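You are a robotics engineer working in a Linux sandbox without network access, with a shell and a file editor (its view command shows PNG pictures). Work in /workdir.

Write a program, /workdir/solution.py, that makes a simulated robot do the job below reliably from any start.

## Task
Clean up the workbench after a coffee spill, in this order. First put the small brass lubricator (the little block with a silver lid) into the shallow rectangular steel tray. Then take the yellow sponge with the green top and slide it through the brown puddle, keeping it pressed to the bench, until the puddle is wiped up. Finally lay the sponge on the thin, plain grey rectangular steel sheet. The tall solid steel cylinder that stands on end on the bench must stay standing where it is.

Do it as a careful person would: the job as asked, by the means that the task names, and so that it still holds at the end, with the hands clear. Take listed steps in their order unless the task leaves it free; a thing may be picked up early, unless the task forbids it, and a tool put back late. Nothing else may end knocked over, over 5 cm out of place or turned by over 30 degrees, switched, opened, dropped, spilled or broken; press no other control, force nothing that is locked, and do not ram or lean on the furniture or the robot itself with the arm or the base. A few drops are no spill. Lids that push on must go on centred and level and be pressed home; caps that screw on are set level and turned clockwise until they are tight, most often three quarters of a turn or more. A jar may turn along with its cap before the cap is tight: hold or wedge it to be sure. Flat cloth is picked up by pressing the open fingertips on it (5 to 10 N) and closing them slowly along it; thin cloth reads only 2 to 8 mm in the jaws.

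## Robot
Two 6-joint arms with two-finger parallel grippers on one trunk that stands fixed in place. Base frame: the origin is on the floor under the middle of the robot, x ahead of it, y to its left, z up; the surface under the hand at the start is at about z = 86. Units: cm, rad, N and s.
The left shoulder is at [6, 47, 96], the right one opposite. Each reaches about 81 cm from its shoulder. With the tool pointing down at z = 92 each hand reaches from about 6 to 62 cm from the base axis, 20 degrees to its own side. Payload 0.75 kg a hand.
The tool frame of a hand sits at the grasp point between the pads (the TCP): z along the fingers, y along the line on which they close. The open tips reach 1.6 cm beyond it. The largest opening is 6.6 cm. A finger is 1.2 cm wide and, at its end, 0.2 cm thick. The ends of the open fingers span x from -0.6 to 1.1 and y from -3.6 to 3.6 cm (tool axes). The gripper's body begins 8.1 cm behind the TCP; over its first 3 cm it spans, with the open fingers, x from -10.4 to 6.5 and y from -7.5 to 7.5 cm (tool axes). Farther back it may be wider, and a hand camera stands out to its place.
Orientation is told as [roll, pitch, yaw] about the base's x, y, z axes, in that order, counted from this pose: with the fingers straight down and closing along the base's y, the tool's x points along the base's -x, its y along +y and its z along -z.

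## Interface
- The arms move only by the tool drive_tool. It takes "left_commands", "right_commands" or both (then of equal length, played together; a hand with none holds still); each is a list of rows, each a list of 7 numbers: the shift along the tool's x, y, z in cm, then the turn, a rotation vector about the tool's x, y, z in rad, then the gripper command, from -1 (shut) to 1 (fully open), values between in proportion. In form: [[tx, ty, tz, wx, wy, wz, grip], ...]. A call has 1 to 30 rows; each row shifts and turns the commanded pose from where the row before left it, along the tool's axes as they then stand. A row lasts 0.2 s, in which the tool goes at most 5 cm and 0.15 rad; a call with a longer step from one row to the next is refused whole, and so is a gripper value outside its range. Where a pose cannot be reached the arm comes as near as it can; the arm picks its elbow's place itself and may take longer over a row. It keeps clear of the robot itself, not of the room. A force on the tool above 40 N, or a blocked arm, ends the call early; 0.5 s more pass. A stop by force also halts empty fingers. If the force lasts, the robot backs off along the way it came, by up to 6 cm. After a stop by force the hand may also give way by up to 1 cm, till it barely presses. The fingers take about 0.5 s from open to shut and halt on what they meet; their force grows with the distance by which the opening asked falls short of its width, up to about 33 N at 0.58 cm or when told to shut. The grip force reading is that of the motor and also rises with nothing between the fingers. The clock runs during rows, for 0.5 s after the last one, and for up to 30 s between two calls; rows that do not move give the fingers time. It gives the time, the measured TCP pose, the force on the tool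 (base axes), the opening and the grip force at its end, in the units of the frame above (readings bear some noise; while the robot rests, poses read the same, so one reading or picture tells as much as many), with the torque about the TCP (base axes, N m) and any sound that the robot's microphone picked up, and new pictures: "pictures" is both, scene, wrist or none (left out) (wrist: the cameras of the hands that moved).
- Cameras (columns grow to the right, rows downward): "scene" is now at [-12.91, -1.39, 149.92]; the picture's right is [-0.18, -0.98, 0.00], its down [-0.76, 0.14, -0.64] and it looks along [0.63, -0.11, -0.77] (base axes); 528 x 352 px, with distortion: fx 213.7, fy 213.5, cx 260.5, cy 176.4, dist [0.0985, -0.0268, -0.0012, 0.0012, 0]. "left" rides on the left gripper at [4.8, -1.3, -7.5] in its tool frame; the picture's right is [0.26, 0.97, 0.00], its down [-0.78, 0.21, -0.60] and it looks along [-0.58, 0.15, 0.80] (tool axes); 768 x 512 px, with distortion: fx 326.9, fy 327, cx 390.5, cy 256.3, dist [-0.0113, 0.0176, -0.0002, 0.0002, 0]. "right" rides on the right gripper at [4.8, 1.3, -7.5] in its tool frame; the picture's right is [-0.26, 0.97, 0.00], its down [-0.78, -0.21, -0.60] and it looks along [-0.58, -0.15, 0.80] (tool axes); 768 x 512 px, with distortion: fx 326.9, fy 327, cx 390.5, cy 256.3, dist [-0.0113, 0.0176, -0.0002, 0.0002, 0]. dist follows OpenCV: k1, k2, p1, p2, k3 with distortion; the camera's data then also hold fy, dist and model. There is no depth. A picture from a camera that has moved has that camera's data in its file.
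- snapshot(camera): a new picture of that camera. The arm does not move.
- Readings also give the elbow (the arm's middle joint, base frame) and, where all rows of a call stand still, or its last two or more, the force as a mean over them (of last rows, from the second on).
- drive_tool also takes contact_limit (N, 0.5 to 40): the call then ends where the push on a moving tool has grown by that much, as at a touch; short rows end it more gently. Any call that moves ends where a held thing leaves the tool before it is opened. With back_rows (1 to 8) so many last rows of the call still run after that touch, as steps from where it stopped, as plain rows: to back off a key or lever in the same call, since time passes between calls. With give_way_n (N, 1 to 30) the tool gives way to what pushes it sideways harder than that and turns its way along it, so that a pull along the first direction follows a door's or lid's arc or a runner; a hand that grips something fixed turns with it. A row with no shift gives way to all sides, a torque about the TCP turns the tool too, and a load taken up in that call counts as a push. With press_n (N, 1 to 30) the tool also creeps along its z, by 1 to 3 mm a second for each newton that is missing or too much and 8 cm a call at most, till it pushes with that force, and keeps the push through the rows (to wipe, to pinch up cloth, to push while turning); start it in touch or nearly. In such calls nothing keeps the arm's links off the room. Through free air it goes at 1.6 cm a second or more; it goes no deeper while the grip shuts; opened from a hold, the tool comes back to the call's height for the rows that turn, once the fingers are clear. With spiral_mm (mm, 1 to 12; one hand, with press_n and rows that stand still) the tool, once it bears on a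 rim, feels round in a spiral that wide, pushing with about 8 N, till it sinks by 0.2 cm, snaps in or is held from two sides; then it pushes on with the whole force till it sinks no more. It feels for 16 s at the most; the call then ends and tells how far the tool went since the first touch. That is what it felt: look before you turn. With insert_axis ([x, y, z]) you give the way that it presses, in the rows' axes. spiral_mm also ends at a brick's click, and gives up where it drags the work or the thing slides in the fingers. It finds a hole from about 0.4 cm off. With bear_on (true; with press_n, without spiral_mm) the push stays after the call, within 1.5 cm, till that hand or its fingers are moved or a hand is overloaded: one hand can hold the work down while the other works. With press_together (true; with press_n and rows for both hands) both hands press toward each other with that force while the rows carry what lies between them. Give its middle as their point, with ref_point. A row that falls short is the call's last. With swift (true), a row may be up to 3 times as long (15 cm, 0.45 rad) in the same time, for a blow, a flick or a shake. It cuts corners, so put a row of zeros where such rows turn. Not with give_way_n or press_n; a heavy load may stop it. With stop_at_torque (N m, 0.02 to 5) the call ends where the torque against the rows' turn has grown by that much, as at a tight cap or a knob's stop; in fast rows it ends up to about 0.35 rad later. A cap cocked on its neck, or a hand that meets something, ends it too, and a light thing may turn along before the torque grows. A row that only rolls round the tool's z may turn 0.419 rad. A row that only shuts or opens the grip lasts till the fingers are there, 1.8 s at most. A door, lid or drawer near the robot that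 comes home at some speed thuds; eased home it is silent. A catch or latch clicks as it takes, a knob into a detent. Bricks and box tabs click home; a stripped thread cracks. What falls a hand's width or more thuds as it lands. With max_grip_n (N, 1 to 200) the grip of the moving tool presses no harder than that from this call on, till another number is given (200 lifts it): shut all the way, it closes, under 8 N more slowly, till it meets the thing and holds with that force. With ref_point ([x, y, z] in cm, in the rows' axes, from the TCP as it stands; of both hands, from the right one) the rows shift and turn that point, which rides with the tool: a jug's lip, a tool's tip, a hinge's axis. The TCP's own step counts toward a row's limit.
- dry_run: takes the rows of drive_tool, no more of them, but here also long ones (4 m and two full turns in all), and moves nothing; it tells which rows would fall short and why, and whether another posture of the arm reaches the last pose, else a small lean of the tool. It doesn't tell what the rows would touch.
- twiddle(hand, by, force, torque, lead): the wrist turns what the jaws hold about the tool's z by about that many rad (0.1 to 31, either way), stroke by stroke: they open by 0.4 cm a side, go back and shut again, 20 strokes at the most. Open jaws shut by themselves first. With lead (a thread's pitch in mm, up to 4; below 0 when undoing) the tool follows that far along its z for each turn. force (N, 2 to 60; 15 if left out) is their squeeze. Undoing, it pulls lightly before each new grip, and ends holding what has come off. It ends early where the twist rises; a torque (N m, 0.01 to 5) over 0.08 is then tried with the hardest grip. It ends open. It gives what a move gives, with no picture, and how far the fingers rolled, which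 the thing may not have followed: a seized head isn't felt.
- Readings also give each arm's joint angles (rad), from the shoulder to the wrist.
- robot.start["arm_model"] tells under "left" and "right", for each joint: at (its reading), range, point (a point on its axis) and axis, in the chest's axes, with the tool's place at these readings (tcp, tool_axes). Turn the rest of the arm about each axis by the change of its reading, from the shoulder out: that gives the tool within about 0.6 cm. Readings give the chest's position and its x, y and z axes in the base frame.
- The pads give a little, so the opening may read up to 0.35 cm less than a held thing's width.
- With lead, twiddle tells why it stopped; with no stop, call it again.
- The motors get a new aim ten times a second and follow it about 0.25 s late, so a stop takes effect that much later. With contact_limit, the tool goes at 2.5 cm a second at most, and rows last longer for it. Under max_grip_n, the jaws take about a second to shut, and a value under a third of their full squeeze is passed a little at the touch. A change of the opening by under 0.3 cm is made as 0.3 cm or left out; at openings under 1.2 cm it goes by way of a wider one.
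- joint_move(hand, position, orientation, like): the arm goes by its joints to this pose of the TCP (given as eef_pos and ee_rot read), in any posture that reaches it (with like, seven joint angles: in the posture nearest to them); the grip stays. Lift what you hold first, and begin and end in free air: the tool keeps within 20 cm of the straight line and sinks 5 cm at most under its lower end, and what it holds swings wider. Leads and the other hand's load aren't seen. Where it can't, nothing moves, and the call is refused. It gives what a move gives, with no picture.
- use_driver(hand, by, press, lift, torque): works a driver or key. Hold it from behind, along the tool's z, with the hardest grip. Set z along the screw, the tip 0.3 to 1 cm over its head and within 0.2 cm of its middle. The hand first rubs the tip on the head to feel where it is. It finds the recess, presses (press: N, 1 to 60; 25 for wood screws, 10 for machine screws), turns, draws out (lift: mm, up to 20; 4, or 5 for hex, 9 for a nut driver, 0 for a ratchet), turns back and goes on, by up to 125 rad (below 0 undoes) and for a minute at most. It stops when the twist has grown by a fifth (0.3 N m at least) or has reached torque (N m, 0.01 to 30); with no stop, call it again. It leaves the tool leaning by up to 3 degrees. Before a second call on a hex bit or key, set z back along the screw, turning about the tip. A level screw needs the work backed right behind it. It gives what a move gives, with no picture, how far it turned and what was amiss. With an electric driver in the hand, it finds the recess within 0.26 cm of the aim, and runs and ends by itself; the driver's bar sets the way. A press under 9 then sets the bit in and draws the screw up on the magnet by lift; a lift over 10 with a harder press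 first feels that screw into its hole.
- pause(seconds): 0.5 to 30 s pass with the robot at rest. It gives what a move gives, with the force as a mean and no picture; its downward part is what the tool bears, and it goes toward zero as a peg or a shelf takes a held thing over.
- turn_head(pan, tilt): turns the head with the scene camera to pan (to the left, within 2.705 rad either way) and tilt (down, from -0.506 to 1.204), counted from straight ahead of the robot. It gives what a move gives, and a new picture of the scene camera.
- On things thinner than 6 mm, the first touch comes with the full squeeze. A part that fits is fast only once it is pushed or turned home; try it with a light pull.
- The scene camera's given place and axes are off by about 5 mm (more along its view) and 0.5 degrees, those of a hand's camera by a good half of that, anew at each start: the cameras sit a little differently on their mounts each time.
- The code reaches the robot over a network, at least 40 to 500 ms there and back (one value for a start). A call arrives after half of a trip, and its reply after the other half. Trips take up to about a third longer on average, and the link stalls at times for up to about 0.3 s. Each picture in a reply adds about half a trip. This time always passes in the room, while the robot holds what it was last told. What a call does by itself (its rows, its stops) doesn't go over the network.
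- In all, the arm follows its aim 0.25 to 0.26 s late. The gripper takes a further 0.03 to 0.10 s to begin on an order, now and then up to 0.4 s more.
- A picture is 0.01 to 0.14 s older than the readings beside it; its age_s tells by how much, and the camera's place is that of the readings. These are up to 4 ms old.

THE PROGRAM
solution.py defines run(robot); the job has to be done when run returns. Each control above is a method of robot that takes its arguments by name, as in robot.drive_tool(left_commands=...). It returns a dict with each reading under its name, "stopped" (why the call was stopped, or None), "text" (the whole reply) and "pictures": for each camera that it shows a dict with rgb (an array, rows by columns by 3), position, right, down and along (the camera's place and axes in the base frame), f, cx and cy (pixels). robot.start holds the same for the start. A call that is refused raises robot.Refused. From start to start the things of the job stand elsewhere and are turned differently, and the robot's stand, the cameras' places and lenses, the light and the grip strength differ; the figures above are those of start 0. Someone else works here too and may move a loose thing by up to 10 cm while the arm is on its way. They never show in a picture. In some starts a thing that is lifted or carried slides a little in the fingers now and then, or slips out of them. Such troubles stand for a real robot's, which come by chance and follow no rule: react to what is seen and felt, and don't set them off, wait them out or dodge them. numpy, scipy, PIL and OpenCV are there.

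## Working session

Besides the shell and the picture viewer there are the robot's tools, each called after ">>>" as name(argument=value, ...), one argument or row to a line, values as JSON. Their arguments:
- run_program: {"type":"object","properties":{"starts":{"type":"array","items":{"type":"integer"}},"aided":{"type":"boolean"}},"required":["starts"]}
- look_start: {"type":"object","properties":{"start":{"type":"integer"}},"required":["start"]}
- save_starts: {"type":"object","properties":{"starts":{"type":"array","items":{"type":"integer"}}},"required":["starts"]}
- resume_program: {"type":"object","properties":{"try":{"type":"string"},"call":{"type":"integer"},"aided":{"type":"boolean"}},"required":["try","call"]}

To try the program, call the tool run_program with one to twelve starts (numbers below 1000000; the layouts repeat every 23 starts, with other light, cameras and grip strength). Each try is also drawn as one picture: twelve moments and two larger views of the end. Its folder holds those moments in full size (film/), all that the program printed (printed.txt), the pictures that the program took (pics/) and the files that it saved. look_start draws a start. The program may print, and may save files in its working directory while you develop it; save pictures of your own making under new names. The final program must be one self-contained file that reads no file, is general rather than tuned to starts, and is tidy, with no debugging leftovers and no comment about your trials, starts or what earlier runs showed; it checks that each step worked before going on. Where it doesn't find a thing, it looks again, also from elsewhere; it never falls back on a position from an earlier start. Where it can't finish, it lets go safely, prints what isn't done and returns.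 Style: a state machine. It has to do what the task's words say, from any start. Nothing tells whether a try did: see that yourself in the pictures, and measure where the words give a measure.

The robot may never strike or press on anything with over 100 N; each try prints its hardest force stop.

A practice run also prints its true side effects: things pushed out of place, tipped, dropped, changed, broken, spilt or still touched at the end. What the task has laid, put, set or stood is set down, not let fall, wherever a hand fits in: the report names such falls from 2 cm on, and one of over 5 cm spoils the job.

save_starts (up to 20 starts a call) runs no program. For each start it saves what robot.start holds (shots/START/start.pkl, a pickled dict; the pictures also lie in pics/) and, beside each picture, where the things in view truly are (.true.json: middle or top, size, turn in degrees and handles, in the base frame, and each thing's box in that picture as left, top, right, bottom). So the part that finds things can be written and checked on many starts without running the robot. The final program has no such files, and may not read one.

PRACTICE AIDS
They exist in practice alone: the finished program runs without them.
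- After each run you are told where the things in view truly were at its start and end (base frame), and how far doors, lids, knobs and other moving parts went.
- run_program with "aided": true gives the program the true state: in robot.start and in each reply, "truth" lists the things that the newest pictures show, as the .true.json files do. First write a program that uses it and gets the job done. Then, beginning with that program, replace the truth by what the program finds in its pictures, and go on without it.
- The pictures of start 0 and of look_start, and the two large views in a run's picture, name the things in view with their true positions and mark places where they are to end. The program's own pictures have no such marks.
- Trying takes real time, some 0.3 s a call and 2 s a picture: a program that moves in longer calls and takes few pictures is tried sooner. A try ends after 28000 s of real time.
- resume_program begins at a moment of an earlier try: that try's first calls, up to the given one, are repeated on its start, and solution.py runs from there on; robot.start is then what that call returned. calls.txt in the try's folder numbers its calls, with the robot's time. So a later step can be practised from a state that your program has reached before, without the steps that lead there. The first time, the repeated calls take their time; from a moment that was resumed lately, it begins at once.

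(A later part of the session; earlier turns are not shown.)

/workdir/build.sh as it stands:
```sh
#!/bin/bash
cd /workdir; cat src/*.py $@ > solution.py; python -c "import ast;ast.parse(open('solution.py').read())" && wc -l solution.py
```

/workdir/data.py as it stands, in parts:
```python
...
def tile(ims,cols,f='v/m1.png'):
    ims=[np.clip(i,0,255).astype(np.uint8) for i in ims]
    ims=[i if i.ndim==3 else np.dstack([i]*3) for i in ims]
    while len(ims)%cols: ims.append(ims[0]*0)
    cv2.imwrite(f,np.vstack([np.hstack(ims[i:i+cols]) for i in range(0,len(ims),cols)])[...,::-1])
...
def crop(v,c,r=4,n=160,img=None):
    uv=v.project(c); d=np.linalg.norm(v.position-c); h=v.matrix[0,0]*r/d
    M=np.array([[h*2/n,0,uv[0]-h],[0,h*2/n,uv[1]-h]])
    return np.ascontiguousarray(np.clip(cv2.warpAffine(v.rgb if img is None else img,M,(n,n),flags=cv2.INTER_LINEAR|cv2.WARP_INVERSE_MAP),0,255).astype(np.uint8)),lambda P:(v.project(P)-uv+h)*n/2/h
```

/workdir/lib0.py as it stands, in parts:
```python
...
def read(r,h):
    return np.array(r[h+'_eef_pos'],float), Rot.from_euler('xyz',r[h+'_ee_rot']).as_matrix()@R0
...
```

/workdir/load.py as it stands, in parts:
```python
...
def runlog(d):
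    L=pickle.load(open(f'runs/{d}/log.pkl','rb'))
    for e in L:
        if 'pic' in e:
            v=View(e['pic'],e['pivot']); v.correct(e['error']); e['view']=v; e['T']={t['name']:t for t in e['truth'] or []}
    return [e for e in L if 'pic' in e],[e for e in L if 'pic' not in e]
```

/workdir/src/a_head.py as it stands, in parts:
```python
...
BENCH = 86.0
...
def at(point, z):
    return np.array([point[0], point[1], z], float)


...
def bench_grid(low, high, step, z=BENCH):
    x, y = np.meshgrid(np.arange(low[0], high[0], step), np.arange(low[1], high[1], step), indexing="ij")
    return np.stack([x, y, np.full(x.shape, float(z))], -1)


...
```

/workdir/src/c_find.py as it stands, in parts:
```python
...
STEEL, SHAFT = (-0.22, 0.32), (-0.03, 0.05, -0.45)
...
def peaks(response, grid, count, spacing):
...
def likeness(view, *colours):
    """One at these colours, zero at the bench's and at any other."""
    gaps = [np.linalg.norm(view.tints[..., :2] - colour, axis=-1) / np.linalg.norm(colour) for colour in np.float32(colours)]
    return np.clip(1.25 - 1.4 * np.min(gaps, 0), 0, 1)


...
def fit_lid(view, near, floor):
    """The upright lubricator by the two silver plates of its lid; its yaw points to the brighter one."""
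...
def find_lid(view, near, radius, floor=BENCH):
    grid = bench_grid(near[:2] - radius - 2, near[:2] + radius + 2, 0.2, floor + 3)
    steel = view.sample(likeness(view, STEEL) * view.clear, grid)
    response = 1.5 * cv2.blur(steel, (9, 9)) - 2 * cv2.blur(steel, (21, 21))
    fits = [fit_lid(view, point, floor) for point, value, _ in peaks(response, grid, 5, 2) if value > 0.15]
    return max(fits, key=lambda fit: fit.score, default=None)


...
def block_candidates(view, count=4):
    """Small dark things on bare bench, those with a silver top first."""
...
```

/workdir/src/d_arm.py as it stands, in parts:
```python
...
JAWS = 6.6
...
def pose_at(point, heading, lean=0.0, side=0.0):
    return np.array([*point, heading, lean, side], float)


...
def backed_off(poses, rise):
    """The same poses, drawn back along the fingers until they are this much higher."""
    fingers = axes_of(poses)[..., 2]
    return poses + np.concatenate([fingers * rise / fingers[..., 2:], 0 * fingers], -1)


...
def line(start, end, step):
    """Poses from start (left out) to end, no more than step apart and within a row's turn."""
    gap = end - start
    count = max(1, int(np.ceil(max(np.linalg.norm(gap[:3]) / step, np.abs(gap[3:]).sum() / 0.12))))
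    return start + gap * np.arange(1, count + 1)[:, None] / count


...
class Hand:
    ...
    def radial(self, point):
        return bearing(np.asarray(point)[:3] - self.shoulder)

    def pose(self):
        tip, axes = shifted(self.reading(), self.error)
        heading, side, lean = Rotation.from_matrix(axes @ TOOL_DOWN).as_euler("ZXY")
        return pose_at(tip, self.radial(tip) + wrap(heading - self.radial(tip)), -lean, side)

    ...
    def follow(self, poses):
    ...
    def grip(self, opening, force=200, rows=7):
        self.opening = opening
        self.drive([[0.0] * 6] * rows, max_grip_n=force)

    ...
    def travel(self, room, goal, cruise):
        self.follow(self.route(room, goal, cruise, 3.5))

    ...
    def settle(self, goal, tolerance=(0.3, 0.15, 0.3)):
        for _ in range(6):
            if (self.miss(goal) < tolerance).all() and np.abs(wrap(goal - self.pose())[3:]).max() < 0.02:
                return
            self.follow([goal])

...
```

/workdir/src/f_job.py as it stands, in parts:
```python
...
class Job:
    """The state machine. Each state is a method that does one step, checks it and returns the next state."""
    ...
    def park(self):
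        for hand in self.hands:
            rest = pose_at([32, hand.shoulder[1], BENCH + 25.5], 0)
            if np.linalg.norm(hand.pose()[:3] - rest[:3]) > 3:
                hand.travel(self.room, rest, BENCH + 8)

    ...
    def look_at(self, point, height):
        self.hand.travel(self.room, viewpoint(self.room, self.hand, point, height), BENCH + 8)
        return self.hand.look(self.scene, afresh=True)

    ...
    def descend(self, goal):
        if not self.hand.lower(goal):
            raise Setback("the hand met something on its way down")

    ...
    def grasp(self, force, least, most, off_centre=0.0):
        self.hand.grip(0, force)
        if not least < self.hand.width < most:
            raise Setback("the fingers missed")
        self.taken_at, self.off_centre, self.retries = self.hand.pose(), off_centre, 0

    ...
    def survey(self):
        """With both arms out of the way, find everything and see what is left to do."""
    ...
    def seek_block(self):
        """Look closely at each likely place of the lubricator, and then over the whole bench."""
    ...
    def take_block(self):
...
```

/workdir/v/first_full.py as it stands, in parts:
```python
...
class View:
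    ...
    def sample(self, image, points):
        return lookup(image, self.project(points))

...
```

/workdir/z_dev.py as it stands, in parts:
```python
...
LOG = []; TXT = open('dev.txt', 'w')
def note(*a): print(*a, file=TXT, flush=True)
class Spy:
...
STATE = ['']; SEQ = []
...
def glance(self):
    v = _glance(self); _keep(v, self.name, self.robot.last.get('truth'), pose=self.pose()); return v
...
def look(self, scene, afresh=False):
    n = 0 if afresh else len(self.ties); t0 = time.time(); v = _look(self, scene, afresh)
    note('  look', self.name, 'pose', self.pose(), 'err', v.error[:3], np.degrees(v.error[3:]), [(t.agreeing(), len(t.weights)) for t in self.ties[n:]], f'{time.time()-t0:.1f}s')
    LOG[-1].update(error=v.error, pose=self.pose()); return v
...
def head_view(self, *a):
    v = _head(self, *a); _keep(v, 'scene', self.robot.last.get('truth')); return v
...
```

```bash
cd /workdir && cat src/f_job.py; cat z_dev.py; cat st.py; cat lg.py; cat load.py
```

```text
# ---------------------------------------------------------------- the job

class Job:
    """The state machine. Each state is a method that does one step, checks it and returns the next state."""

    MOST_STATES, MOST_SETBACKS, MOST_ROUNDS = 90, 10, 5
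    HEAD_POSES = ((0.0, 0.85), (0.3, 0.75), (-0.3, 0.75), (0.0, 1.05))

    def __init__(self, robot):
        self.robot = robot
        self.hands = [Hand(robot, "left"), Hand(robot, "right")]
        self.hand, self.room = self.hands[0], Room()
        self.scene = self.things = None
        self.tray = self.sheet = self.billet = self.sponge = self.block = self.puddle = self.wet = None
        self.taken_at = self.lane = None
        self.astride, self.off_centre, self.bias = False, 0.0, 0.0
        self.rounds = self.retries = 0
        self.block_in_tray = self.wiped = self.sponge_on_sheet = False

    def run(self):
        state, setbacks = self.survey, 0
        for _ in range(self.MOST_STATES):
            try:
                state = state()
            except (Setback, self.robot.Refused) as reason:
                print(f"{state.__name__}: {reason}")
                setbacks += 1
                state = self.after_setback(state) if setbacks <= self.MOST_SETBACKS else None
            if state is None:
                break
        self.finish()

    def after_setback(self, state):
        """With the thing still in the hand, try the step again and then put the thing back; else start afresh."""
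        if not self.holding() or state in (self.put_back, self.let_go):
            return self.let_go
        self.retries += 1
        return state if self.retries <= 2 else self.put_back

    def finish(self):
        for step in (self.let_go, self.park):
            try:
                step()
            except (Setback, self.robot.Refused) as reason:
                print(f"{step.__name__}: {reason}")
        for done, text in ((self.block_in_tray, "the lubricator is not in the tray"),
                           (self.wiped, "the puddle is not wiped up"),
                           (self.sponge_on_sheet, "the sponge is not on the sheet")):
            if not done:
                print("Not done:", text)

    # ------------------------------------------------------------ helpers

    def holding(self):
        return self.taken_at is not None and self.hand.width > 1.5

    def nearest_hand(self, *points):
        return min(self.hands, key=lambda hand: max(apart(hand.shoulder, point) for point in points))

    def park(self):
        for hand in self.hands:
            rest = pose_at([32, hand.shoulder[1], BENCH + 25.5], 0)
            if np.linalg.norm(hand.pose()[:3] - rest[:3]) > 3:
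                hand.travel(self.room, rest, BENCH + 8)

    def head_view(self, pan, tilt):
        return View(self.robot.turn_head(pan=pan, tilt=tilt)["pictures"]["scene"])

    def look_at(self, point, height):
        self.hand.travel(self.room, viewpoint(self.room, self.hand, point, height), BENCH + 8)
        return self.hand.look(self.scene, afresh=True)

    def overviews(self):
        """The head's picture of the bench; then, for as long as more are asked for, others from head and hands."""
        yield self.scene
        for pan, tilt in self.HEAD_POSES[1:]:
            yield self.head_view(pan, tilt)
        for x, y in itertools.product((38, 52), (25, 5, -25)):
            self.hand = self.nearest_hand((x, y))
            self.hand.travel(self.room, pose_at([x - 16, y, BENCH + 22], self.hand.radial((x, y, 0)), 0.5), BENCH + 20)
            yield self.hand.look(self.scene, afresh=True)
            self.park()

    def tray_holds_block(self, view):
        self.block_in_tray = brass_in_tray(view, track_slab(view, TRAY, self.tray) or self.tray)
        return self.block_in_tray

    def sight_block(self):
        """Look at the lubricator again; tells how far it is from where it was thought to be."""
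        last, found = self.block, find_block(self.hand.look(self.scene), self.block.centre, 12)
        if not found:
            raise Setback("the lubricator is gone")
        self.block = found
        return pose_at(found.centre - last.centre, wrap(found.yaw - last.yaw, np.pi / 2))

    def sight_sponge(self, view):
        """The same for the sponge, whose known height also tells the hand's own."""
        last, found = self.sponge, track_slab(view, SPONGE, self.sponge)
        if not found:
            raise Setback("the sponge is gone")
        if abs(SPONGE.high - found.centre[2]) > 0.2:
            self.hand.error[2] += np.clip(SPONGE.high - found.centre[2], -1.2, 1.2)
        self.sponge = Found(at(found.centre, SPONGE.high), found.yaw, found.score)
        return pose_at(at(found.centre - last.centre, 0), wrap(found.yaw - last.yaw, np.pi))

    def gauge_sponge(self, pose):
        """Look at the sponge; tells how far its middle lies ahead of a pose and how much it is turned against it."""
        self.sight_sponge(self.hand.glance())
        return (self.sponge.centre - pose[:3]) @ flat(pose[3]), wrap(self.sponge.yaw - pose[3], np.pi)

    def line_up(self):
        """Renew the planned grip on the sponge from where that was last seen."""
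        heading = self.lane[3] + wrap(self.sponge.yaw - self.lane[3], np.pi)
        middle = at(self.sponge.centre, BENCH + SPONGE_GRIP) + self.bias * flat(heading + np.pi / 2)
        self.lane = pose_at(middle, heading, self.lane[4])
        return self.lane

    def descend(self, goal):
        if not self.hand.lower(goal):
            raise Setback("the hand met something on its way down")

    def touch_down(self, goal, depth, give):
        """Lower the held thing to this pose and by up to depth beyond it, until the arm is held back by give."""
        self.hand.lower(backed_off(goal, 0.9))
        if self.hand.pose()[2] > goal[2] + 2:
            raise Setback("the held thing met something on its way down")
        self.hand.lower(backed_off(goal, -depth), 0.3, give)

    def grasp(self, force, least, most, off_centre=0.0):
        self.hand.grip(0, force)
        if not least < self.hand.width < most:
            raise Setback("the fingers missed")
        self.taken_at, self.off_centre, self.retries = self.hand.pose(), off_centre, 0

    def on_floor(self, poses, floor):
        """The hand's poses with which the held thing's middle is at these poses and it rests on this floor."""
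        poses = ahead(poses, -self.off_centre)
        poses[..., 2] = floor + self.taken_at[2] - BENCH
        return poses

    def carry(self, goal):
        """Carry the held thing low over the bench to above this pose."""
        hover = backed_off(goal, self.taken_at[2] + CARRY - goal[2])
        self.hand.rise(hover[2])
        self.hand.glide(self.hand.route(self.room, hover, hover[2] - 0.5, 2.0))
        self.hand.settle(hover)
        if not self.holding():
            raise Setback("the hand is empty")

    def unjam(self, twist):
        """A sponge that lies askew wedges between the open fingers. While they slide down it, they can turn into line."""
        start = self.hand.pose()
        low, high = (pose_at(at(start, BENCH + height), start[3] + twist, start[4]) for height in (0.3, SPONGE_GRIP + 0.3))
        self.hand.glide(line(start, low, 0.25), 9, give=0.2)
        self.hand.follow([high])

    def leave_sponge(self, distance):
        """Slide the open fingers out backwards until they are seen to be clear: rising, they would catch its edge."""
        hand = self.hand
        for _ in range(5):
            start = hand.pose()
            end = ahead(start, -distance)
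            end[2] = max(end[2], BENCH + SPONGE_GRIP)
            hand.glide(line(start, end, 0.9), 2, give=0.5)
            hand.follow(line(end, mouth(end, 0), 1))
            short, twist = self.gauge_sponge(hand.pose())
            if short > 5.7:
                break
            if abs(twist) > 0.03:
                self.unjam(twist)
            distance = min(MOUTH - short, 3.5)
        self.astride = False

    def release(self, opening):
        """Open the fingers and draw them off so that they take nothing along."""
        hand, astride = self.hand, self.astride
        self.taken_at, self.astride = None, False
        hand.grip(min(opening, JAWS))
        if astride and hand.pose()[2] < BENCH + 4:
            self.sponge = Found(at(ahead(hand.pose(), self.off_centre), SPONGE.high), hand.pose()[3], 0)
            self.leave_sponge(MOUTH - self.off_centre)
        hand.rise(BENCH + 6)
        hand.opening = JAWS

    # ------------------------------------------------------------ states

    def survey(self):
        """With both arms out of the way, find everything and see what is left to do."""
        self.park()
        scene = self.scene = self.head_view(*self.HEAD_POSES[0])
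        self.tray = self.tray and moved_slab(scene, TRAY, self.tray)
        self.sheet = self.sheet and moved_slab(scene, SHEET, self.sheet)
        self.sponge = None
        for view in self.overviews():
            if not (self.tray and self.sheet):
                tray, sheet = find_steel(view)
                self.tray, self.sheet = self.tray or tray, self.sheet or sheet
            self.billet = self.billet or find_billet(view)
            self.sponge = self.sponge or find_sponge(view)
            if self.puddle is None:
                self.puddle = self.wet = find_puddle(view)
            if self.tray and self.sheet and self.billet and self.sponge and self.puddle is not None:
                break
        else:
            print("Not everything that the job needs is in sight.")
            return None
        self.park()
        odd, dark = clutter(scene)
        self.room = Room(self.billet, dark & (self.tray.outside(TABLE, TRAY.half) > 2.5) & (TABLE[..., 0] > 35))
        off_sponge = np.minimum(*(self.sponge.outside(scene.drop(TABLE, z), SPONGE.half) for z in (BENCH, SPONGE.high)))
        self.things = odd & (off_sponge > 1.2) & ~within(TABLE, self.puddle, 1.2)
        return self.review if self.block_in_tray else self.seek_block

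    def review(self):
        overhang = self.sheet.outside(lay_out(self.sponge, sponge_outline(-0.5)), SHEET.half).max()
        self.sponge_on_sheet = overhang < 1 and self.sponge.face != "side"
        if self.sponge_on_sheet:
            self.wet = remains(self.scene, self.puddle)
            self.wiped = self.wet is None
        finished = self.sponge_on_sheet and (self.wiped or self.rounds >= self.MOST_ROUNDS)
        return None if finished else self.seek_sponge

    def seek_block(self):
        """Look closely at each likely place of the lubricator, and then over the whole bench."""
        places = [thing.centre for thing in block_candidates(self.scene, 3)] + [self.tray.centre]
        places += [np.array([x, y, BENCH]) for y in (-15, 5, -35) for x in (33, 50)]
        self.hand = self.nearest_hand(self.tray.centre)
        for place in places:
            try:
                view = self.look_at(place, 17)
            except Setback as reason:
                print(reason)
                continue
            self.block = find_block(view, place, 14)
            if self.block:
                return self.take_block
            if place is self.tray.centre and self.tray_holds_block(view):
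                return self.survey
        raise Setback("the lubricator is nowhere to be seen")

    def take_block(self):
        hand, room = self.hand, self.room
        puts = block_puts(room, hand, self.tray, LEANS)
        for rise in (8, 3.2):
            things = room_map(self.things & ~within(TABLE, self.block.centre + [1, 0, 0], 3.2))
            goal = matched(*block_takes(room, hand, self.block, things), *puts)
            hand.opening = 4.8 + 1.2 * abs(np.sin(goal[3] - self.block.yaw))
            hand.travel(room, backed_off(goal, rise), BENCH + 4.2)
            hand.settle(backed_off(goal, rise))
            change = self.sight_block()
            if np.hypot(*change[:2]) > 1.5:
                return self.take_block
        hand.settle(backed_off(goal + change, 3.2))
        self.descend(goal + change)
        self.grasp(200, 1.7, 4.2)
        return self.put_block

    def put_block(self):
        hand = self.hand
        goal = self.on_floor(easiest(*block_puts(self.room, hand, self.tray, self.taken_at[4:5])), TRAY_FLOOR)
        self.carry(goal)
        last = self.tray
        self.tray = track_slab(hand.glance(), TRAY, last) or moved_slab(self.head_view(*self.HEAD_POSES[0]), TRAY, last)
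        if self.tray.outside(goal[:3], TRAY.half) > -3.3:
            return self.put_block
        self.touch_down(goal, 0.8, 0.45)
        self.release(hand.width + 1.6)
        hand.travel(self.room, viewpoint(self.room, hand, self.tray.centre, 12), BENCH + 8)
        self.tray_holds_block(hand.glance())
        return self.survey

    def seek_sponge(self):
        self.hand = self.nearest_hand(self.sponge.centre, self.puddle.mean(0), self.sheet.centre)
        self.sponge_on_sheet = False
        view = self.look_at(self.sponge.centre, 17)
        self.sponge = find_sponge(view) or self.sponge
        if self.sponge.face == "side":
            return self.tip_sponge
        self.sight_sponge(view)
        return self.approach_sponge

    def tip_sponge(self):
        """The sponge stands on a long side: push it over with the shut fingers, so that its green face is up."""
        hand, way = self.hand, flat(self.sponge.yaw + np.pi / 2)
        start = pose_at(at(self.sponge.centre - 3.8 * way, BENCH + 5.2), hand.radial(self.sponge.centre), 0.15)
        hand.opening = 0
        hand.travel(self.room, backed_off(start, 3), BENCH + 9)
        self.descend(start)
        hand.glide(line(start, start + np.r_[5.8 * way, 0, 0, 0], 0.6), 5)
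        hand.rise(BENCH + 9)
        return self.let_go

    def approach_sponge(self):
        """Bring the open fingers down just before one end of the sponge."""
        hand, room = self.hand, self.room
        puts = sponge_puts(room, hand, self.sheet, LEANS[2:])
        for distance, rise in ((2.5, 9), (MOUTH, 3.5)):
            self.lane = matched(*sponge_takes(room, hand, self.sponge, room_map(self.things)), *puts)
            hover = backed_off(mouth(self.lane, distance), rise)
            hand.travel(room, hover, BENCH + 4.5)
            hand.settle(hover)
            if np.hypot(*self.sight_sponge(hand.look(self.scene))[:2]) > 1.5:
                return self.approach_sponge
        self.descend(mouth(self.line_up()))
        return self.aim_at_sponge

    def aim_at_sponge(self):
        """The jaws are only a millimetre wider than the sponge, so they are lined up with it by the camera."""
        for distance, tolerance in ((6.6, (0.3, 0.15, 0.3)), (5.9, (0.15, 0.03, 0.25))):
            self.hand.settle(mouth(self.line_up(), distance), tolerance)
            if np.hypot(*self.sight_sponge(self.hand.glance())[:2]) > 1:
                return self.approach_sponge
        return self.take_sponge

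    def take_sponge(self):
        """Slide the fingers along the sponge's sides to its middle. If they push or turn it, back out and aim anew."""
        hand, lane, last = self.hand, self.line_up(), 5.9
        self.astride, self.off_centre = True, 0.0
        for distance, most_push, most_twist in ((4.5, 0.15, 0.022), (2.7, 1.0, 0.07), (0.0, 1.5, 0.06)):
            hand.glide(line(mouth(lane, last), mouth(lane, distance), 1.5), 2)
            push, twist = self.gauge_sponge(lane)
            if push > most_push or abs(twist) > most_twist:
                self.bias = np.clip(self.bias - 0.025 * np.sign(twist) * (last == 5.9), -0.1, 0.1)
                self.leave_sponge(np.clip(MOUTH - distance - push, 1.5, 3.5))
                return self.aim_at_sponge
            last = distance
        hand.follow(line(mouth(lane, 0), lane, 1))
        self.grasp(8, 3.3, 6.1, push)
        return self.lay_sponge if self.wiped else self.wipe

    def wipe(self):
        """Set the sponge down beside what is wet, press it on the bench and slide it to and fro."""
        hand = self.hand
        margin = 0.8 - 0.5 * self.rounds
        path = self.on_floor(plan_wipe(self.room, hand, self.wet, room_map(self.things), self.taken_at[4], margin), BENCH)
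        self.carry(path[0])
        self.touch_down(path[0], 0.7 + 0.1 * self.rounds, 0.4 + 0.1 * self.rounds)
        path[:, 2] = hand.pose()[2]
        hand.glide(path[1:], give=0.5)
        self.rounds += 1
        return self.check_wipe

    def sheet_pose(self):
        return self.on_floor(easiest(*sponge_puts(self.room, self.hand, self.sheet, self.taken_at[4:5])), SHEET.high)

    def check_wipe(self):
        self.carry(self.sheet_pose())
        view = self.head_view(*self.HEAD_POSES[0])
        self.sheet = moved_slab(view, SHEET, self.sheet)
        self.wet = remains(view, self.puddle)
        self.wiped = self.wet is None
        return self.lay_sponge if self.wiped or self.rounds >= self.MOST_ROUNDS else self.wipe

    def lay_sponge(self):
        goal = self.sheet_pose()
        self.carry(goal)
        self.touch_down(goal, 0, 0.35)
        self.hand.rise(self.hand.pose()[2] + 0.4)
        self.release(JAWS)
        return self.survey

    def put_back(self):
        """Bring the held thing back over the place where it was taken."""
        self.carry(self.taken_at)
        return self.let_go

    def let_go(self):
        """Set down whatever is still held, open the fingers and draw back."""
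        if self.holding():
            now = self.hand.pose()
            self.hand.lower(backed_off(now, self.taken_at[2] - now[2]), 0.5, 0.7)
        self.release(JAWS)
        return self.survey


def run(robot):
    Job(robot).run()

# ---- dev instrumentation
import pickle, time, traceback
np.set_printoptions(precision=2, suppress=True, linewidth=200)
LOG = []; TXT = open('dev.txt', 'w')
def note(*a): print(*a, file=TXT, flush=True)
class Spy:
    def __init__(s, robot): s._r = robot; s.start = robot.start; s.Refused = robot.Refused; s.n = 0; s.t = 0
    def __getattr__(s, k):
        f = getattr(s._r, k)
        def g(**kw):
            r = f(**kw); s.n += 1; s.t = r.get('time', s.t); s.last = r
            if k == 'drive_tool':
                h = 'left' if 'left_commands' in kw else 'right'
                note(f"  #{s.n} t={s.t:.1f} {h[0]} n={len(kw[h+'_commands'])} p={np.array(r[h+'_eef_pos'])} F={r[h+'_wrist_force']} w={r[h+'_gripper_width']} gf={r[h+'_grasp_force']}", *[(t.get('centre'), t.get('top_z')) for t in r.get('truth') or [] if t['name'] == ('sponge' if h == 'left' else 'brass lubricator')], r['stopped'] or '', [l for l in r['text'].split('\n') if 'sound' in l or 'short' in l] or '')
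            return r
        return g
def _wrap_state(name):
    f = getattr(Job, name)
    def g(self):
        note(f'== {name} #{self.robot.n} t={self.robot.t:.0f}'); STATE[0] = name; SEQ.append(name); return f(self)
    g.__name__ = name; setattr(Job, name, g)
STATE = ['']; SEQ = []
for _n in STATES if 'STATES' in globals() else ('survey', 'review', 'seek_block', 'take_block', 'put_block', 'seek_sponge', 'tip_sponge', 'approach_sponge', 'aim_at_sponge', 'take_sponge', 'wipe', 'check_wipe', 'lay_sponge', 'put_back', 'let_go'): _wrap_state(_n)
def _keep(v, kind, truth, **k):
    LOG.append(dict(kind=kind, state=STATE[0], pic=dict(rgb=v.rgb.astype(np.uint8), f=v.matrix[0,0], fy=v.matrix[1,1], cx=v.matrix[0,2], cy=v.matrix[1,2], dist=v.dist, position=v.read_position, right=v.read_axes[:,0], down=v.read_axes[:,1], along=v.read_axes[:,2]), pivot=v.pivot if v.on_hand else None, error=v.error, truth=truth, **k))
_drive = Hand.drive
MOVES = []
def drive(self, aims, *a, **k):
    before = self.reading()[0], self.aim[0]
    try: return _drive(self, aims, *a, **k)
    finally: MOVES.append((self.name, STATE[0], len(aims), *before, self.reading()[0], self.aim[0], self.pose(), self.reply[self.name + '_wrist_force'], self.width, self.squeeze, self.sag.copy()))
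Hand.drive = drive
_look = Hand.look
_glance = Hand.glance
def glance(self):
    v = _glance(self); _keep(v, self.name, self.robot.last.get('truth'), pose=self.pose()); return v
Hand.glance = glance
def look(self, scene, afresh=False):
    n = 0 if afresh else len(self.ties); t0 = time.time(); v = _look(self, scene, afresh)
    note('  look', self.name, 'pose', self.pose(), 'err', v.error[:3], np.degrees(v.error[3:]), [(t.agreeing(), len(t.weights)) for t in self.ties[n:]], f'{time.time()-t0:.1f}s')
    LOG[-1].update(error=v.error, pose=self.pose()); return v
Hand.look = look
_head = Job.head_view
def head_view(self, *a):
    v = _head(self, *a); _keep(v, 'scene', self.robot.last.get('truth')); return v
Job.head_view = head_view
def _trace(name):
    f = globals()[name]
    def g(*a, **k):
        r = f(*a, **k)
        note('  ', name, (r.centre, round(np.degrees(r.yaw)), round(r.score, 2)) if isinstance(r, Found) else r if r is None or len(r) <= 6 and np.ndim(r) == 1 else len(r))
        if name == 'plan_wipe': LOG.append(dict(kind='wipe', path=r.copy(), wet=a[2], things=a[3]))
        return r
    globals()[name] = g
for _n in ('track_slab', 'find_block', 'matched', 'remains', 'plan_wipe'): _trace(_n)
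_gauge = Job.gauge_sponge
def gauge(self, pose):
    r = _gauge(self, pose); note('   gauge %.2f %.1f' % (r[0], np.degrees(r[1])), 'bias', self.bias); return r
Job.gauge_sponge = gauge
def run(robot):
    spy = Spy(robot)
    try: Job(spy).run()
    except Exception: print('CRASH'); note(traceback.format_exc())
    finally: pickle.dump(LOG, open('log.pkl', 'wb')); pickle.dump(MOVES, open('moves.pkl', 'wb')); print(' '.join(n[:3] + n[n.find('_'):][:2] * ('_' in n) for n in SEQ))
# per-run summary of dev logs: python st.py 026
import sys,glob,re
for d in sorted(glob.glob(f'runs/{sys.argv[1]}_*'),key=lambda d:int(d.split('start')[1])):
    T=open(d+'/dev.txt').read().split('\n'); out=[]; st=''
    for l in T:
        if l.startswith('=='): st=l.split()[1]; out.append('|'+st if st in('take_sponge','lay_sponge','let_go','wipe','tip_sponge','put_back') else '')
        elif 'gauge' in l: out.append('%s/%s'%tuple(l.split()[1:3]))
        elif 'remains' in l: out.append('rem:'+l.split()[1])
        elif 'stopped' in l: out.append('STOP('+l.split('): ')[-1][:22]+')')
        elif 'find_block None' in l: out.append('noblock@'+st)
    print(d[9:],' '.join(o for o in out if o))
# usage: lg.py rundir [cols scale] [indices/filters]
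import sys
from data import *
d=sys.argv[1]; L=[e for e in pickle.load(open(f'runs/{d}/log.pkl','rb')) if 'pic' in e]
cols=int(sys.argv[2]); sc=float(sys.argv[3]); sel=sys.argv[4:]
ims=[]
for i,e in enumerate(L):
    if sel and str(i) not in sel and e['state'] not in sel and e['kind'] not in sel: continue
    im=cv2.resize(e['pic']['rgb'],(int(768*sc),int(512*sc)),interpolation=cv2.INTER_AREA); cv2.putText(im,f"{i} {e['state']}",(3,15),0,.5,(255,255,0),1); ims.append(im)
tile(ims,cols)
from data import *
import time,glob
for f in sorted(glob.glob('src/*.py')): exec(open(f).read())
def scenes():
    return {s:(View(scene_of(L)),{t['name']:t for t in [r for r in L if r['tag']=='scene'][0]['truth']}) for s,L in logs().items()}
def runlog(d):
    L=pickle.load(open(f'runs/{d}/log.pkl','rb'))
    for e in L:
        if 'pic' in e:
            v=View(e['pic'],e['pivot']); v.correct(e['error']); e['view']=v; e['T']={t['name']:t for t in e['truth'] or []}
    return [e for e in L if 'pic' in e],[e for e in L if 'pic' not in e]
```

```bash
cd /workdir && grep -v '^  #' runs/028_start4/dev.txt | head -30; echo ------; grep -v '^  #' runs/028_start49/dev.txt | head -30; cat runs/028_start49/printed.txt; cat data.py
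```

```text
== survey #0 t=0
== seek_block #3 t=8
  look right pose [ 36.14  -8.64 103.49   0.93   0.18  -0.03] err [0.93 0.18 0.72] [-0.84 -0.54  0.48] [(50, 74)] 1.5s
   find_block (array([39.32, -3.71, 87.5 ]), 92, 0.95)
== take_block #5 t=13
   matched [39.32 -3.61 87.    1.6   0.15  0.  ]
  look right pose [39.41 -4.84 94.62  1.6   0.15 -0.  ] err [1.04 0.12 0.36] [-0.62 -0.51  0.64] [(19, 22), (130, 134)] 2.2s
   find_block (array([39.32, -3.75, 87.5 ]), 92, 0.88)
   matched [39.32 -3.64 87.    1.6   0.15  0.  ]
  look right pose [39.28 -4.22 90.12  1.61  0.15  0.  ] err [0.99 0.14 0.24] [-0.54 -0.5   0.69] [(5, 5), (52, 69), (211, 272)] 2.2s
   find_block None
== let_go #11 t=22
== survey #14 t=29
   track_slab (array([ 52.55, -21.05,  88.2 ]), 98, 0.8)
   track_slab (array([56.3, 19.7, 86.3]), 90, 0.85)
== seek_block #16 t=35
  look right pose [ 31.12  -2.53 103.05   1.04   0.18  -0.02] err [0.8  0.42 0.38] [-0.65 -0.85  0.42] [(72, 87)] 1.7s
   find_block (array([35.06,  2.99, 87.5 ]), 93, 0.93)
== take_block #18 t=40
   matched [35.05  3.2  87.    1.63  0.3   0.  ]
  look right pose [35.3   0.54 94.58  1.63  0.3   0.01] err [0.95 0.29 0.23] [-0.4  -0.44  0.71] [(22, 24), (121, 128)] 1.5s
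   find_block (array([35.1,  2.9, 87.5]), 94, 0.93)
   matched [35.09  3.11 87.    1.64  0.3   0.  ]
  look right pose [35.1   2.14 90.07  1.64  0.3  -0.  ] err [0.92 0.28 0.12] [-0.33 -0.43  0.78] [(4, 4), (57, 63), (232, 269)] 2.0s
   find_block (array([35.14,  2.82, 87.5 ]), 93, 0.88)
== put_block #28 t=57
   track_slab (array([ 52.44, -20.94,  88.34]), 99, 0.69)
   track_slab (array([ 52.45, -20.88,  88.2 ]), 99, 0.98)
== survey #53 t=90
   track_slab (array([ 52.53, -20.92,  88.2 ]), 99, 0.81)
------
== survey #0 t=0
== seek_block #3 t=8
  look right pose [ 32.43 -15.43 103.37   0.91  -0.02  -0.03] err [-0.09 -0.43  0.28] [-1.38 -0.07  1.49] [(84, 101)] 1.6s
   find_block None
  look right pose [ 53.39 -34.27 102.12   0.25   0.19  -0.  ] err [ 0.44 -0.9  -0.57] [-2.08 -0.2   0.48] [(15, 19)] 1.8s
   find_block None
   track_slab (array([ 59.86, -32.83,  88.2 ]), 52, 0.85)
  look right pose [ 30.63 -17.35 103.73   0.89   0.01  -0.01] err [-0.09 -0.49  0.28] [-1.35 -0.09  1.56] [(81, 97)] 1.3s
   find_block (array([ 34.93, -12.61,  87.5 ]), 56, 0.6)
== take_block #9 t=21
   matched [ 34.99 -12.53  87.     0.98   0.15   0.  ]
  look right pose [ 34.15 -13.68  94.99   0.99   0.14  -0.  ] err [-0.19 -0.48  0.02] [-1.44 -0.2   1.86] [(22, 26), (143, 178)] 1.6s
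   find_block (array([ 34.89, -12.59,  87.5 ]), 56, 0.66)
   matched [ 34.95 -12.5   87.     0.98   0.15   0.  ]
  look right pose [ 34.64 -12.74  90.35   0.98   0.15  -0.  ] err [-0.19 -0.41  0.15] [-1.4  -0.15  1.96] [(9, 9), (68, 86), (243, 284)] 1.9s
   find_block (array([ 34.78, -12.63,  87.5 ]), 52, 0.9)
== put_block #21 t=39
   track_slab (array([ 59.38, -32.12,  88.3 ]), 53, 0.48)
   track_slab (array([ 59.45, -32.08,  88.36]), 53, 0.72)
== survey #47 t=72
   track_slab (array([ 58.75, -32.12,  88.2 ]), 53, 0.84)
   track_slab (array([51.08, 12.81, 86.3 ]), 4, 0.94)
== review #49 t=77
== seek_sponge #49 t=77
  look left pose [ 27.68  11.03 103.23  -1.02  -0.01   0.04] err [0.12 0.01 0.11] [ 0.48 -1.39  1.03] [(79, 112)] 1.7s
   track_slab (array([28.74,  8.49, 89.2 ]), 107, 1.0)
== approach_sponge #51 t=82
   matched [28.74  8.49 87.2  -1.27  0.3   0.  ]
  look left pose [27.01 13.57 96.04 -1.27  0.29 -0.01] err [-0.08  0.02 -0.01] [ 0.42 -0.56  0.5 ] [(25, 27), (112, 143)] 1.5s
   track_slab (array([28.73,  8.52, 89.25]), 107, 0.97)
the place is out of safe reach
the place is out of safe reach
sur see_b tak_b put_b sur rev see_s app_s aim_a tak_s aim_a tak_s wip che_w lay_s sur rev let_g
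import pickle,glob,re,numpy as np,cv2
from dev import shot
np.set_printoptions(precision=2,suppress=True,linewidth=200)
def logs():
    out={0:pickle.load(open('runs/004_start0/log.pkl','rb'))}
    for f in sorted(glob.glob('runs/00[67]_start*/log.pkl')):
        out[int(re.search(r'start(\d+)',f).group(1))]=pickle.load(open(f,'rb'))
    return dict(sorted(out.items()))
def scene_of(L): return [r for r in L if r['tag']=='scene'][0]['pictures']['scene']
def topview(v,lo,hi,step,z=86,img=None):
    from numpy import stack,meshgrid,arange
    X,Y=meshgrid(arange(hi[0],lo[0],-step),arange(hi[1],lo[1],-step),indexing='ij')
    return v.sample(v.rgb if img is None else img,stack([X,Y,np.full(X.shape,float(z))],-1))
def tile(ims,cols,f='v/m1.png'):
    ims=[np.clip(i,0,255).astype(np.uint8) for i in ims]
    ims=[i if i.ndim==3 else np.dstack([i]*3) for i in ims]
    while len(ims)%cols: ims.append(ims[0]*0)
    cv2.imwrite(f,np.vstack([np.hstack(ims[i:i+cols]) for i in range(0,len(ims),cols)])[...,::-1])
def handviews(View):
    out={}
    for s,d in pickle.load(open('hv.pkl','rb')).items():
        vs=[]
        for pic,piv,pos,err,t in d['views']:
            v=View(pic,piv,pos); v.correct(err); v.truth=t; vs.append(v)
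        out[s]=vs
    return out
def crop(v,c,r=4,n=160,img=None):
    uv=v.project(c); d=np.linalg.norm(v.position-c); h=v.matrix[0,0]*r/d
    M=np.array([[h*2/n,0,uv[0]-h],[0,h*2/n,uv[1]-h]])
    return np.ascontiguousarray(np.clip(cv2.warpAffine(v.rgb if img is None else img,M,(n,n),flags=cv2.INTER_LINEAR|cv2.WARP_INVERSE_MAP),0,255).astype(np.uint8)),lambda P:(v.project(P)-uv+h)*n/2/h
```

```bash
cd /workdir && cat > t38.py <<'E'
exec(open('load.py').read())
L,_=runlog('028_start49')
ims=[]
for e in L:
    if e['kind']=='right' and e['state'] in('seek_block','take_block'):
        t=e['T'].get('brass lubricator')
        if not t: continue
        v=e['view']; c=np.array(t['centre'])
        f=find_lid(v,c,3); print(e['state'],c,f and (f.centre,np.degrees(f.yaw),f.score), v.sample(v.tints,at(c,89)[None]))
        a,_=crop(v,c,4,240); b,_=crop(v,c,4,240,likeness(v,STEEL)*255)
        ims+=[a,b]
tile(ims,4)
E
python t38.py
```

```text
seek_block [ 35.3 -12.   87.5] (array([ 34.96, -12.62,  87.5 ]), np.float64(56.56225322921505), 0.6349870562553406) [[ 0.12 -0.07 -0.87]]
seek_block [ 35.3 -12.   87.5] None [[0. 0. 0.]]
seek_block [ 35.3 -12.   87.5] (array([ 34.92, -12.62,  87.5 ]), np.float64(56.56225322921505), 0.6006782650947571) [[ 0.12 -0.06 -0.88]]
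take_block [ 35.3 -12.   87.5] (array([ 34.94, -12.61,  87.5 ]), np.float64(54.37351937529037), 0.6556671261787415) [[ 0.16 -0.14 -1.05]]
take_block [ 35.3 -12.   87.5] (array([ 34.83, -12.69,  87.5 ]), np.float64(57.811266146075305), 0.899007260799408) [[ 0.07 -0.11 -1.11]]
```

View /workdir/v/m1.png

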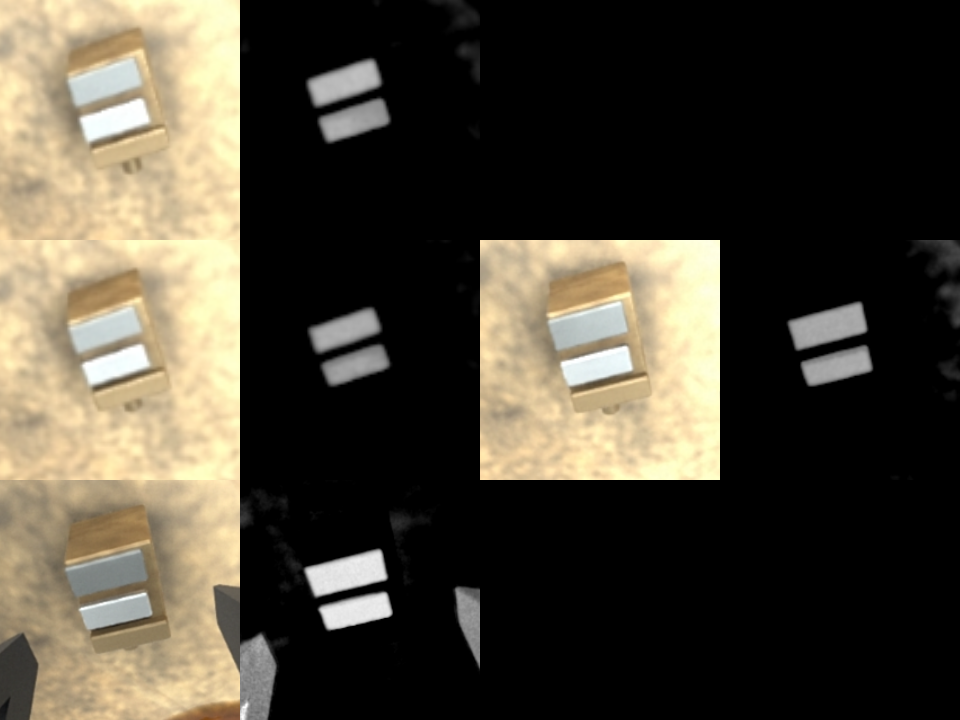

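```bash
cd /workdir && cat > t38.py <<'E'
exec(open('load.py').read())
L,_=runlog('028_start49')
sc=[e for e in L if e['kind']=='scene'][0]['view']
print([(c.centre,round(c.score,2)) for c in block_candidates(sc,5)])
e=[e for e in L if e['state']=='seek_block'][0]; v=e['view']
near=block_candidates(sc,3)[0].centre; radius=14; floor=BENCH
grid = bench_grid(near[:2] - radius - 2, near[:2] + radius + 2, 0.2, floor + 3)
steel = v.sample(likeness(v, STEEL) * v.clear, grid)
response = 1.5 * cv2.blur(steel, (9, 9)) - 2 * cv2.blur(steel, (21, 21))
for p,val,_ in peaks(response, grid, 8, 2): print(p,round(val,2),round(fit_lid(v,p,floor).score,2))
tile([v.rgb,likeness(v,STEEL)*255*v.clear],2)
E
python t38.py
```

```text
[(array([ 34.5, -12.5,  87.5]), 0.94), (array([60.5, 30. , 87.5]), 0.44), (array([47. , 44.5, 87.5]), 0.44), (array([ 51.5, -34.5,  87.5]), 0.44), (array([ 54.5, -44.5,  87.5]), 0.43)]
[18.5 -4.5 89. ] 0.71 0.03
[22.5 -7.7 89. ] 0.7 0.08
[18.5  0.9 89. ] 0.64 0.05
[18.5 -2.1 89. ] 0.58 0.11
[22.7  1.9 89. ] 0.58 0.04
[22.7 -0.3 89. ] 0.55 0.03
[22.5 -3.5 89. ] 0.53 0.03
[ 34.7 -12.9  89. ] 0.46 0.63
```

View /workdir/v/m1.png

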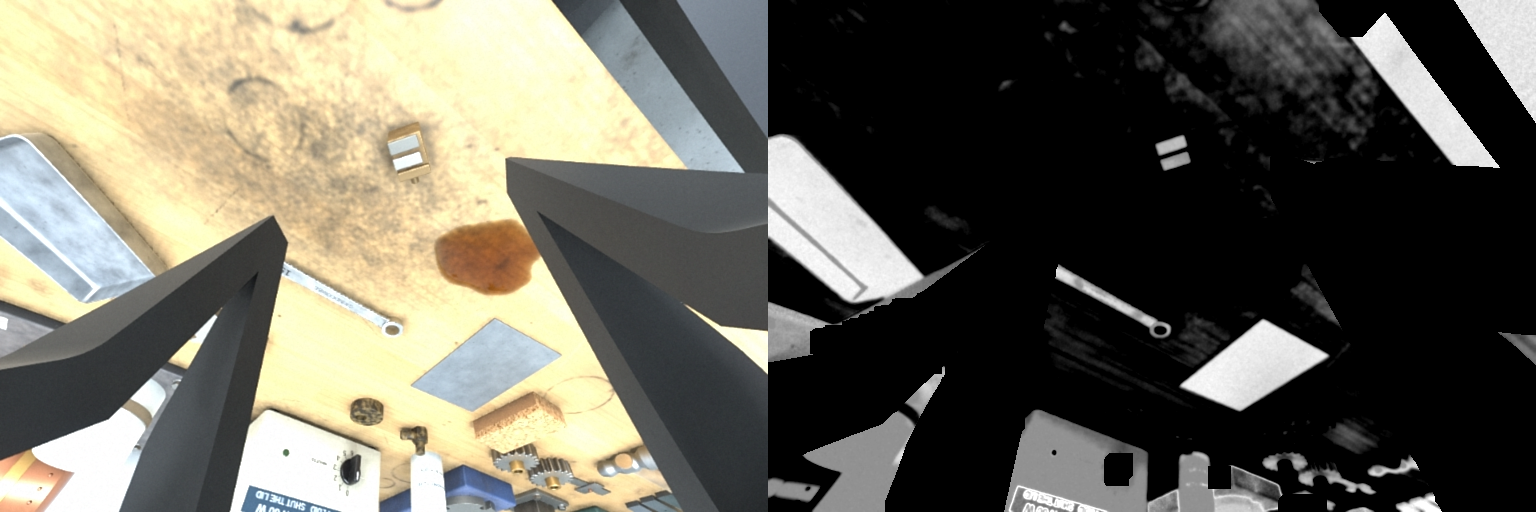

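```bash
cd /workdir && cat t26.py | head -40; ls runs | sed 's/_start.*//' | uniq -c | tr '\n' ';'; ls e*.py; head -30 e_w.py
```

```text
exec(open('load.py').read())
BLOCK_SHAPES = ((2.3, 2.8, 2.8), (2.8, 2.8, 2.3))
def fit_box(view, near, radius, floor=BENCH):
    """The lubricator lying on any of its faces, by the sharp edges of a box of its size."""
    signs = np.array([row for row in itertools.product((-1, 0, 1), repeat=3) if np.count_nonzero(row) == 2])
    along = (signs == 0)[:, None] * np.linspace(-0.7, 0.7, 5)[:, None]
    light = view.tints[..., 2]
    pixel = np.linalg.norm(view.position - near) / view.matrix[0, 0]

    @functools.cache
    def slopes(scale):
        width = max(0.8, 0.2 * scale / pixel)
        smooth = cv2.GaussianBlur(light, (0, 0), width) - cv2.GaussianBlur(light, (0, 0), 3 * width)
        return np.stack(np.gradient(smooth)[::-1], -1) * width * view.clear[..., None]

    def score(rows, scale, size):
        points = lay_out(rows, ((signs[:, None] + along + UP) * size / 2 + floor * UP).reshape(-1, 3)).reshape(len(rows), 12, 5, 3)
        eye = (view.position - np.c_[rows[:, :2], np.full(len(rows), floor + size[2] / 2)])
        cos, sin = np.cos(rows[:, 2]), np.sin(rows[:, 2])
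        eye = np.stack([cos * eye[:, 0] + sin * eye[:, 1], cos * eye[:, 1] - sin * eye[:, 0], eye[:, 2]], -1)
        faces = (eye[:, None] * signs > size / 2).sum(-1)
        uv = view.project(points)
        way = uv[:, :, -1] - uv[:, :, 0]
        length = np.linalg.norm(way, axis=-1)
        normal = way[..., ::-1] * [1, -1] / (length[..., None] + 1e-6)
        normal *= np.sign((normal * (uv[:, :, 2] - uv.mean((1, 2))[:, None])).sum(-1, keepdims=True))
        step = np.tanh((lookup(slopes(scale), uv) * normal[:, :, None]).sum(-1) / 0.04).mean(-1)
        weight = length * (faces == 1)
        return (step * weight).sum(1) / weight.sum(1)

    spots = bench_grid(near[:2] - radius, near[:2] + radius, 0.3)[..., :2].reshape(-1, 2)
    rows = np.array([[*spot, yaw] for spot in spots for yaw in np.arange(6) * np.pi / 12])
    rough = score(rows, 1.0, np.full(3, 2.6))
    fits = [(*climb(functools.partial(score, size=np.array(size)), row + [0, 0, turn], np.array([0.15, 0.15, 0.1]), 3, span=2), size)
            for row in rows[np.argsort(-rough)[:2]] for size, turn in zip(BLOCK_SHAPES + BLOCK_SHAPES[:1], (0, 0, np.pi / 2))]
    best, top, size = max(fits, key=lambda fit: fit[1])
    return Found(at(best, floor + 1.5), best[2], top)
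if __name__=='__main__':
  rng=np.random.default_rng(0)
  for s,vs in handviews(View).items():
      1 003;      1 004;      1 005;     12 006;     10 007;      1 008;      1 009;      1 010;      6 011;      1 012;     12 013;      2 014;      2 015;      2 016;      3 017;      1 018;      3 019;      1 020;      2 021;      2 022;      2 023;      3 024;      3 025;      8 026;      2 027;      8 028;e1.py
e2.py
e3.py
e4.py
e_dip.py
e_fr.py
e_fr2.py
e_grab.py
e_h.py
e_h2.py
e_io.py
e_lib.py
e_rel.py
e_scoop.py
e_sp.py
e_top.py
e_w.py

def run(robot):
    spy = Spy(robot); job = Job(spy); out = open('exp.txt', 'w'); rng = np.random.default_rng(2)
    def p(*a): print(*a, end=' ', file=out, flush=True)
    G = globals()
    def state(tag):
        h = job.hand; v = h.glance(); q = h.pose(); t = [t for t in spy.last['truth'] if t['name'] == 'sponge'][0]
        c = job.sight_sponge(v); short = (job.sponge.centre - q[:3]) @ flat(q[3]); th = wrap(job.sponge.yaw - q[3], np.pi)
        p(f"{tag}[{short:.1f} {np.degrees(th):+.0f}" + (f" top{t['top_z']-86:.1f}" if t['top_z'] > 89.25 else '') + ']'); return short, th, c
    def unjam(th, kind):
        h = job.hand; a = h.pose(); b = a.copy(); b[2] = BENCH + 0.2; b[3] += th * (kind != 'down')
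        h.glide(line(a, b, 0.25), 9); b2 = b.copy(); b2[2] = BENCH + SPONGE_GRIP; h.follow([b2])
    def leave(kind):
        h = job.hand
        for _ in range(5):
            short, th, _ = state('')
            if short > 5.8: return True
            if abs(th) > 0.035 and _ is not None:
                unjam(th, kind); short, th, _ = state('U' + kind); kind = 'turn'
            job.slide_out(min(MOUTH - short, 3.5))
        return False
    try:
        job.block_in_tray = True; job.survey(); job.seek_sponge(); h = job.hand
        while job.approach_sponge().__name__ != 'aim_at_sponge': pass
        home = job.lane.copy(); lane = job.lane
        for trial in range(20):
            STATE[0] = str(trial); G['SPONGE_GRIP'] = z = (0.9, 1.2)[trial % 2]; stretch = (2, 9)[trial // 2 % 2]
            p(f'\nz{z} s{stretch}')
            for distance, tolerance in ((6.6, (0.3, 0.15, 0.3)), (5.9, (0.15, 0.03, 0.25))):
                h.settle(job.lined_up(lane, distance), tolerance); job.sight_sponge(h.glance())
```

```bash
cd /workdir
cat > e_tum.py <<'E'

def run(robot):
    spy = Spy(robot); job = Job(spy); out = open('exp.txt', 'w'); rng = np.random.default_rng(int(robot.start['left_eef_pos'][0] * 100))
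    def p(*a): print(*a, end=' ', file=out, flush=True)
    def truth(): return [t for t in spy.last['truth'] if t['name'] == 'brass lubricator'][0]
    try:
        job.survey(); job.seek_block()
        while job.take_block().__name__ != 'put_block': pass
        h = job.hand; home = job.taken_at.copy()
        for trial in range(5):
            STATE[0] = f'drop{trial}'
            q = home.copy(); q[2] = BENCH + 5.0; q[4] = 0.15 + 0.75 * (trial % 2 == 0); q[5] = 0.8 * (trial % 2)
            h.rise(BENCH + 5); h.follow(line(h.pose(), q, 2)); h.settle(q); h.grip(JAWS); job.taken_at = None
            h.follow(line(h.pose(), home + [0, 0, 9, 0, 0, 0], 2))
            job.park(); STATE[0] = f'scene{trial}'; job.scene = job.head_view(*job.HEAD_POSES[0]); t = truth(); c = np.array(t['centre']); p('\n', t)
            STATE[0] = f'see{trial}'; job.look_at(c, 17)
            goal = pose_at(at(c, BENCH + 1.0), h.radial(c) + rng.uniform(-.5, .5), 0.15)
            for rise in (8, 3.2):
                h.travel(job.room, backed_off(goal, rise), BENCH + 4.5); h.settle(backed_off(goal, rise)); h.look(job.scene)
            job.descend(goal); job.grasp(200, 1.5, 4.5); p('heading', round(np.degrees(goal[3])), 'width', h.width)
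            h.rise(BENCH + 5); STATE[0] = f'held{trial}'; h.glance(); p('held', h.width, truth()['centre'])
    except Exception: print('CRASH'); note(traceback.format_exc())
    finally: pickle.dump(LOG, open('log.pkl', 'wb'))
E
./build.sh z_dev.py e_tum.py
```

```text
1417 solution.py
```

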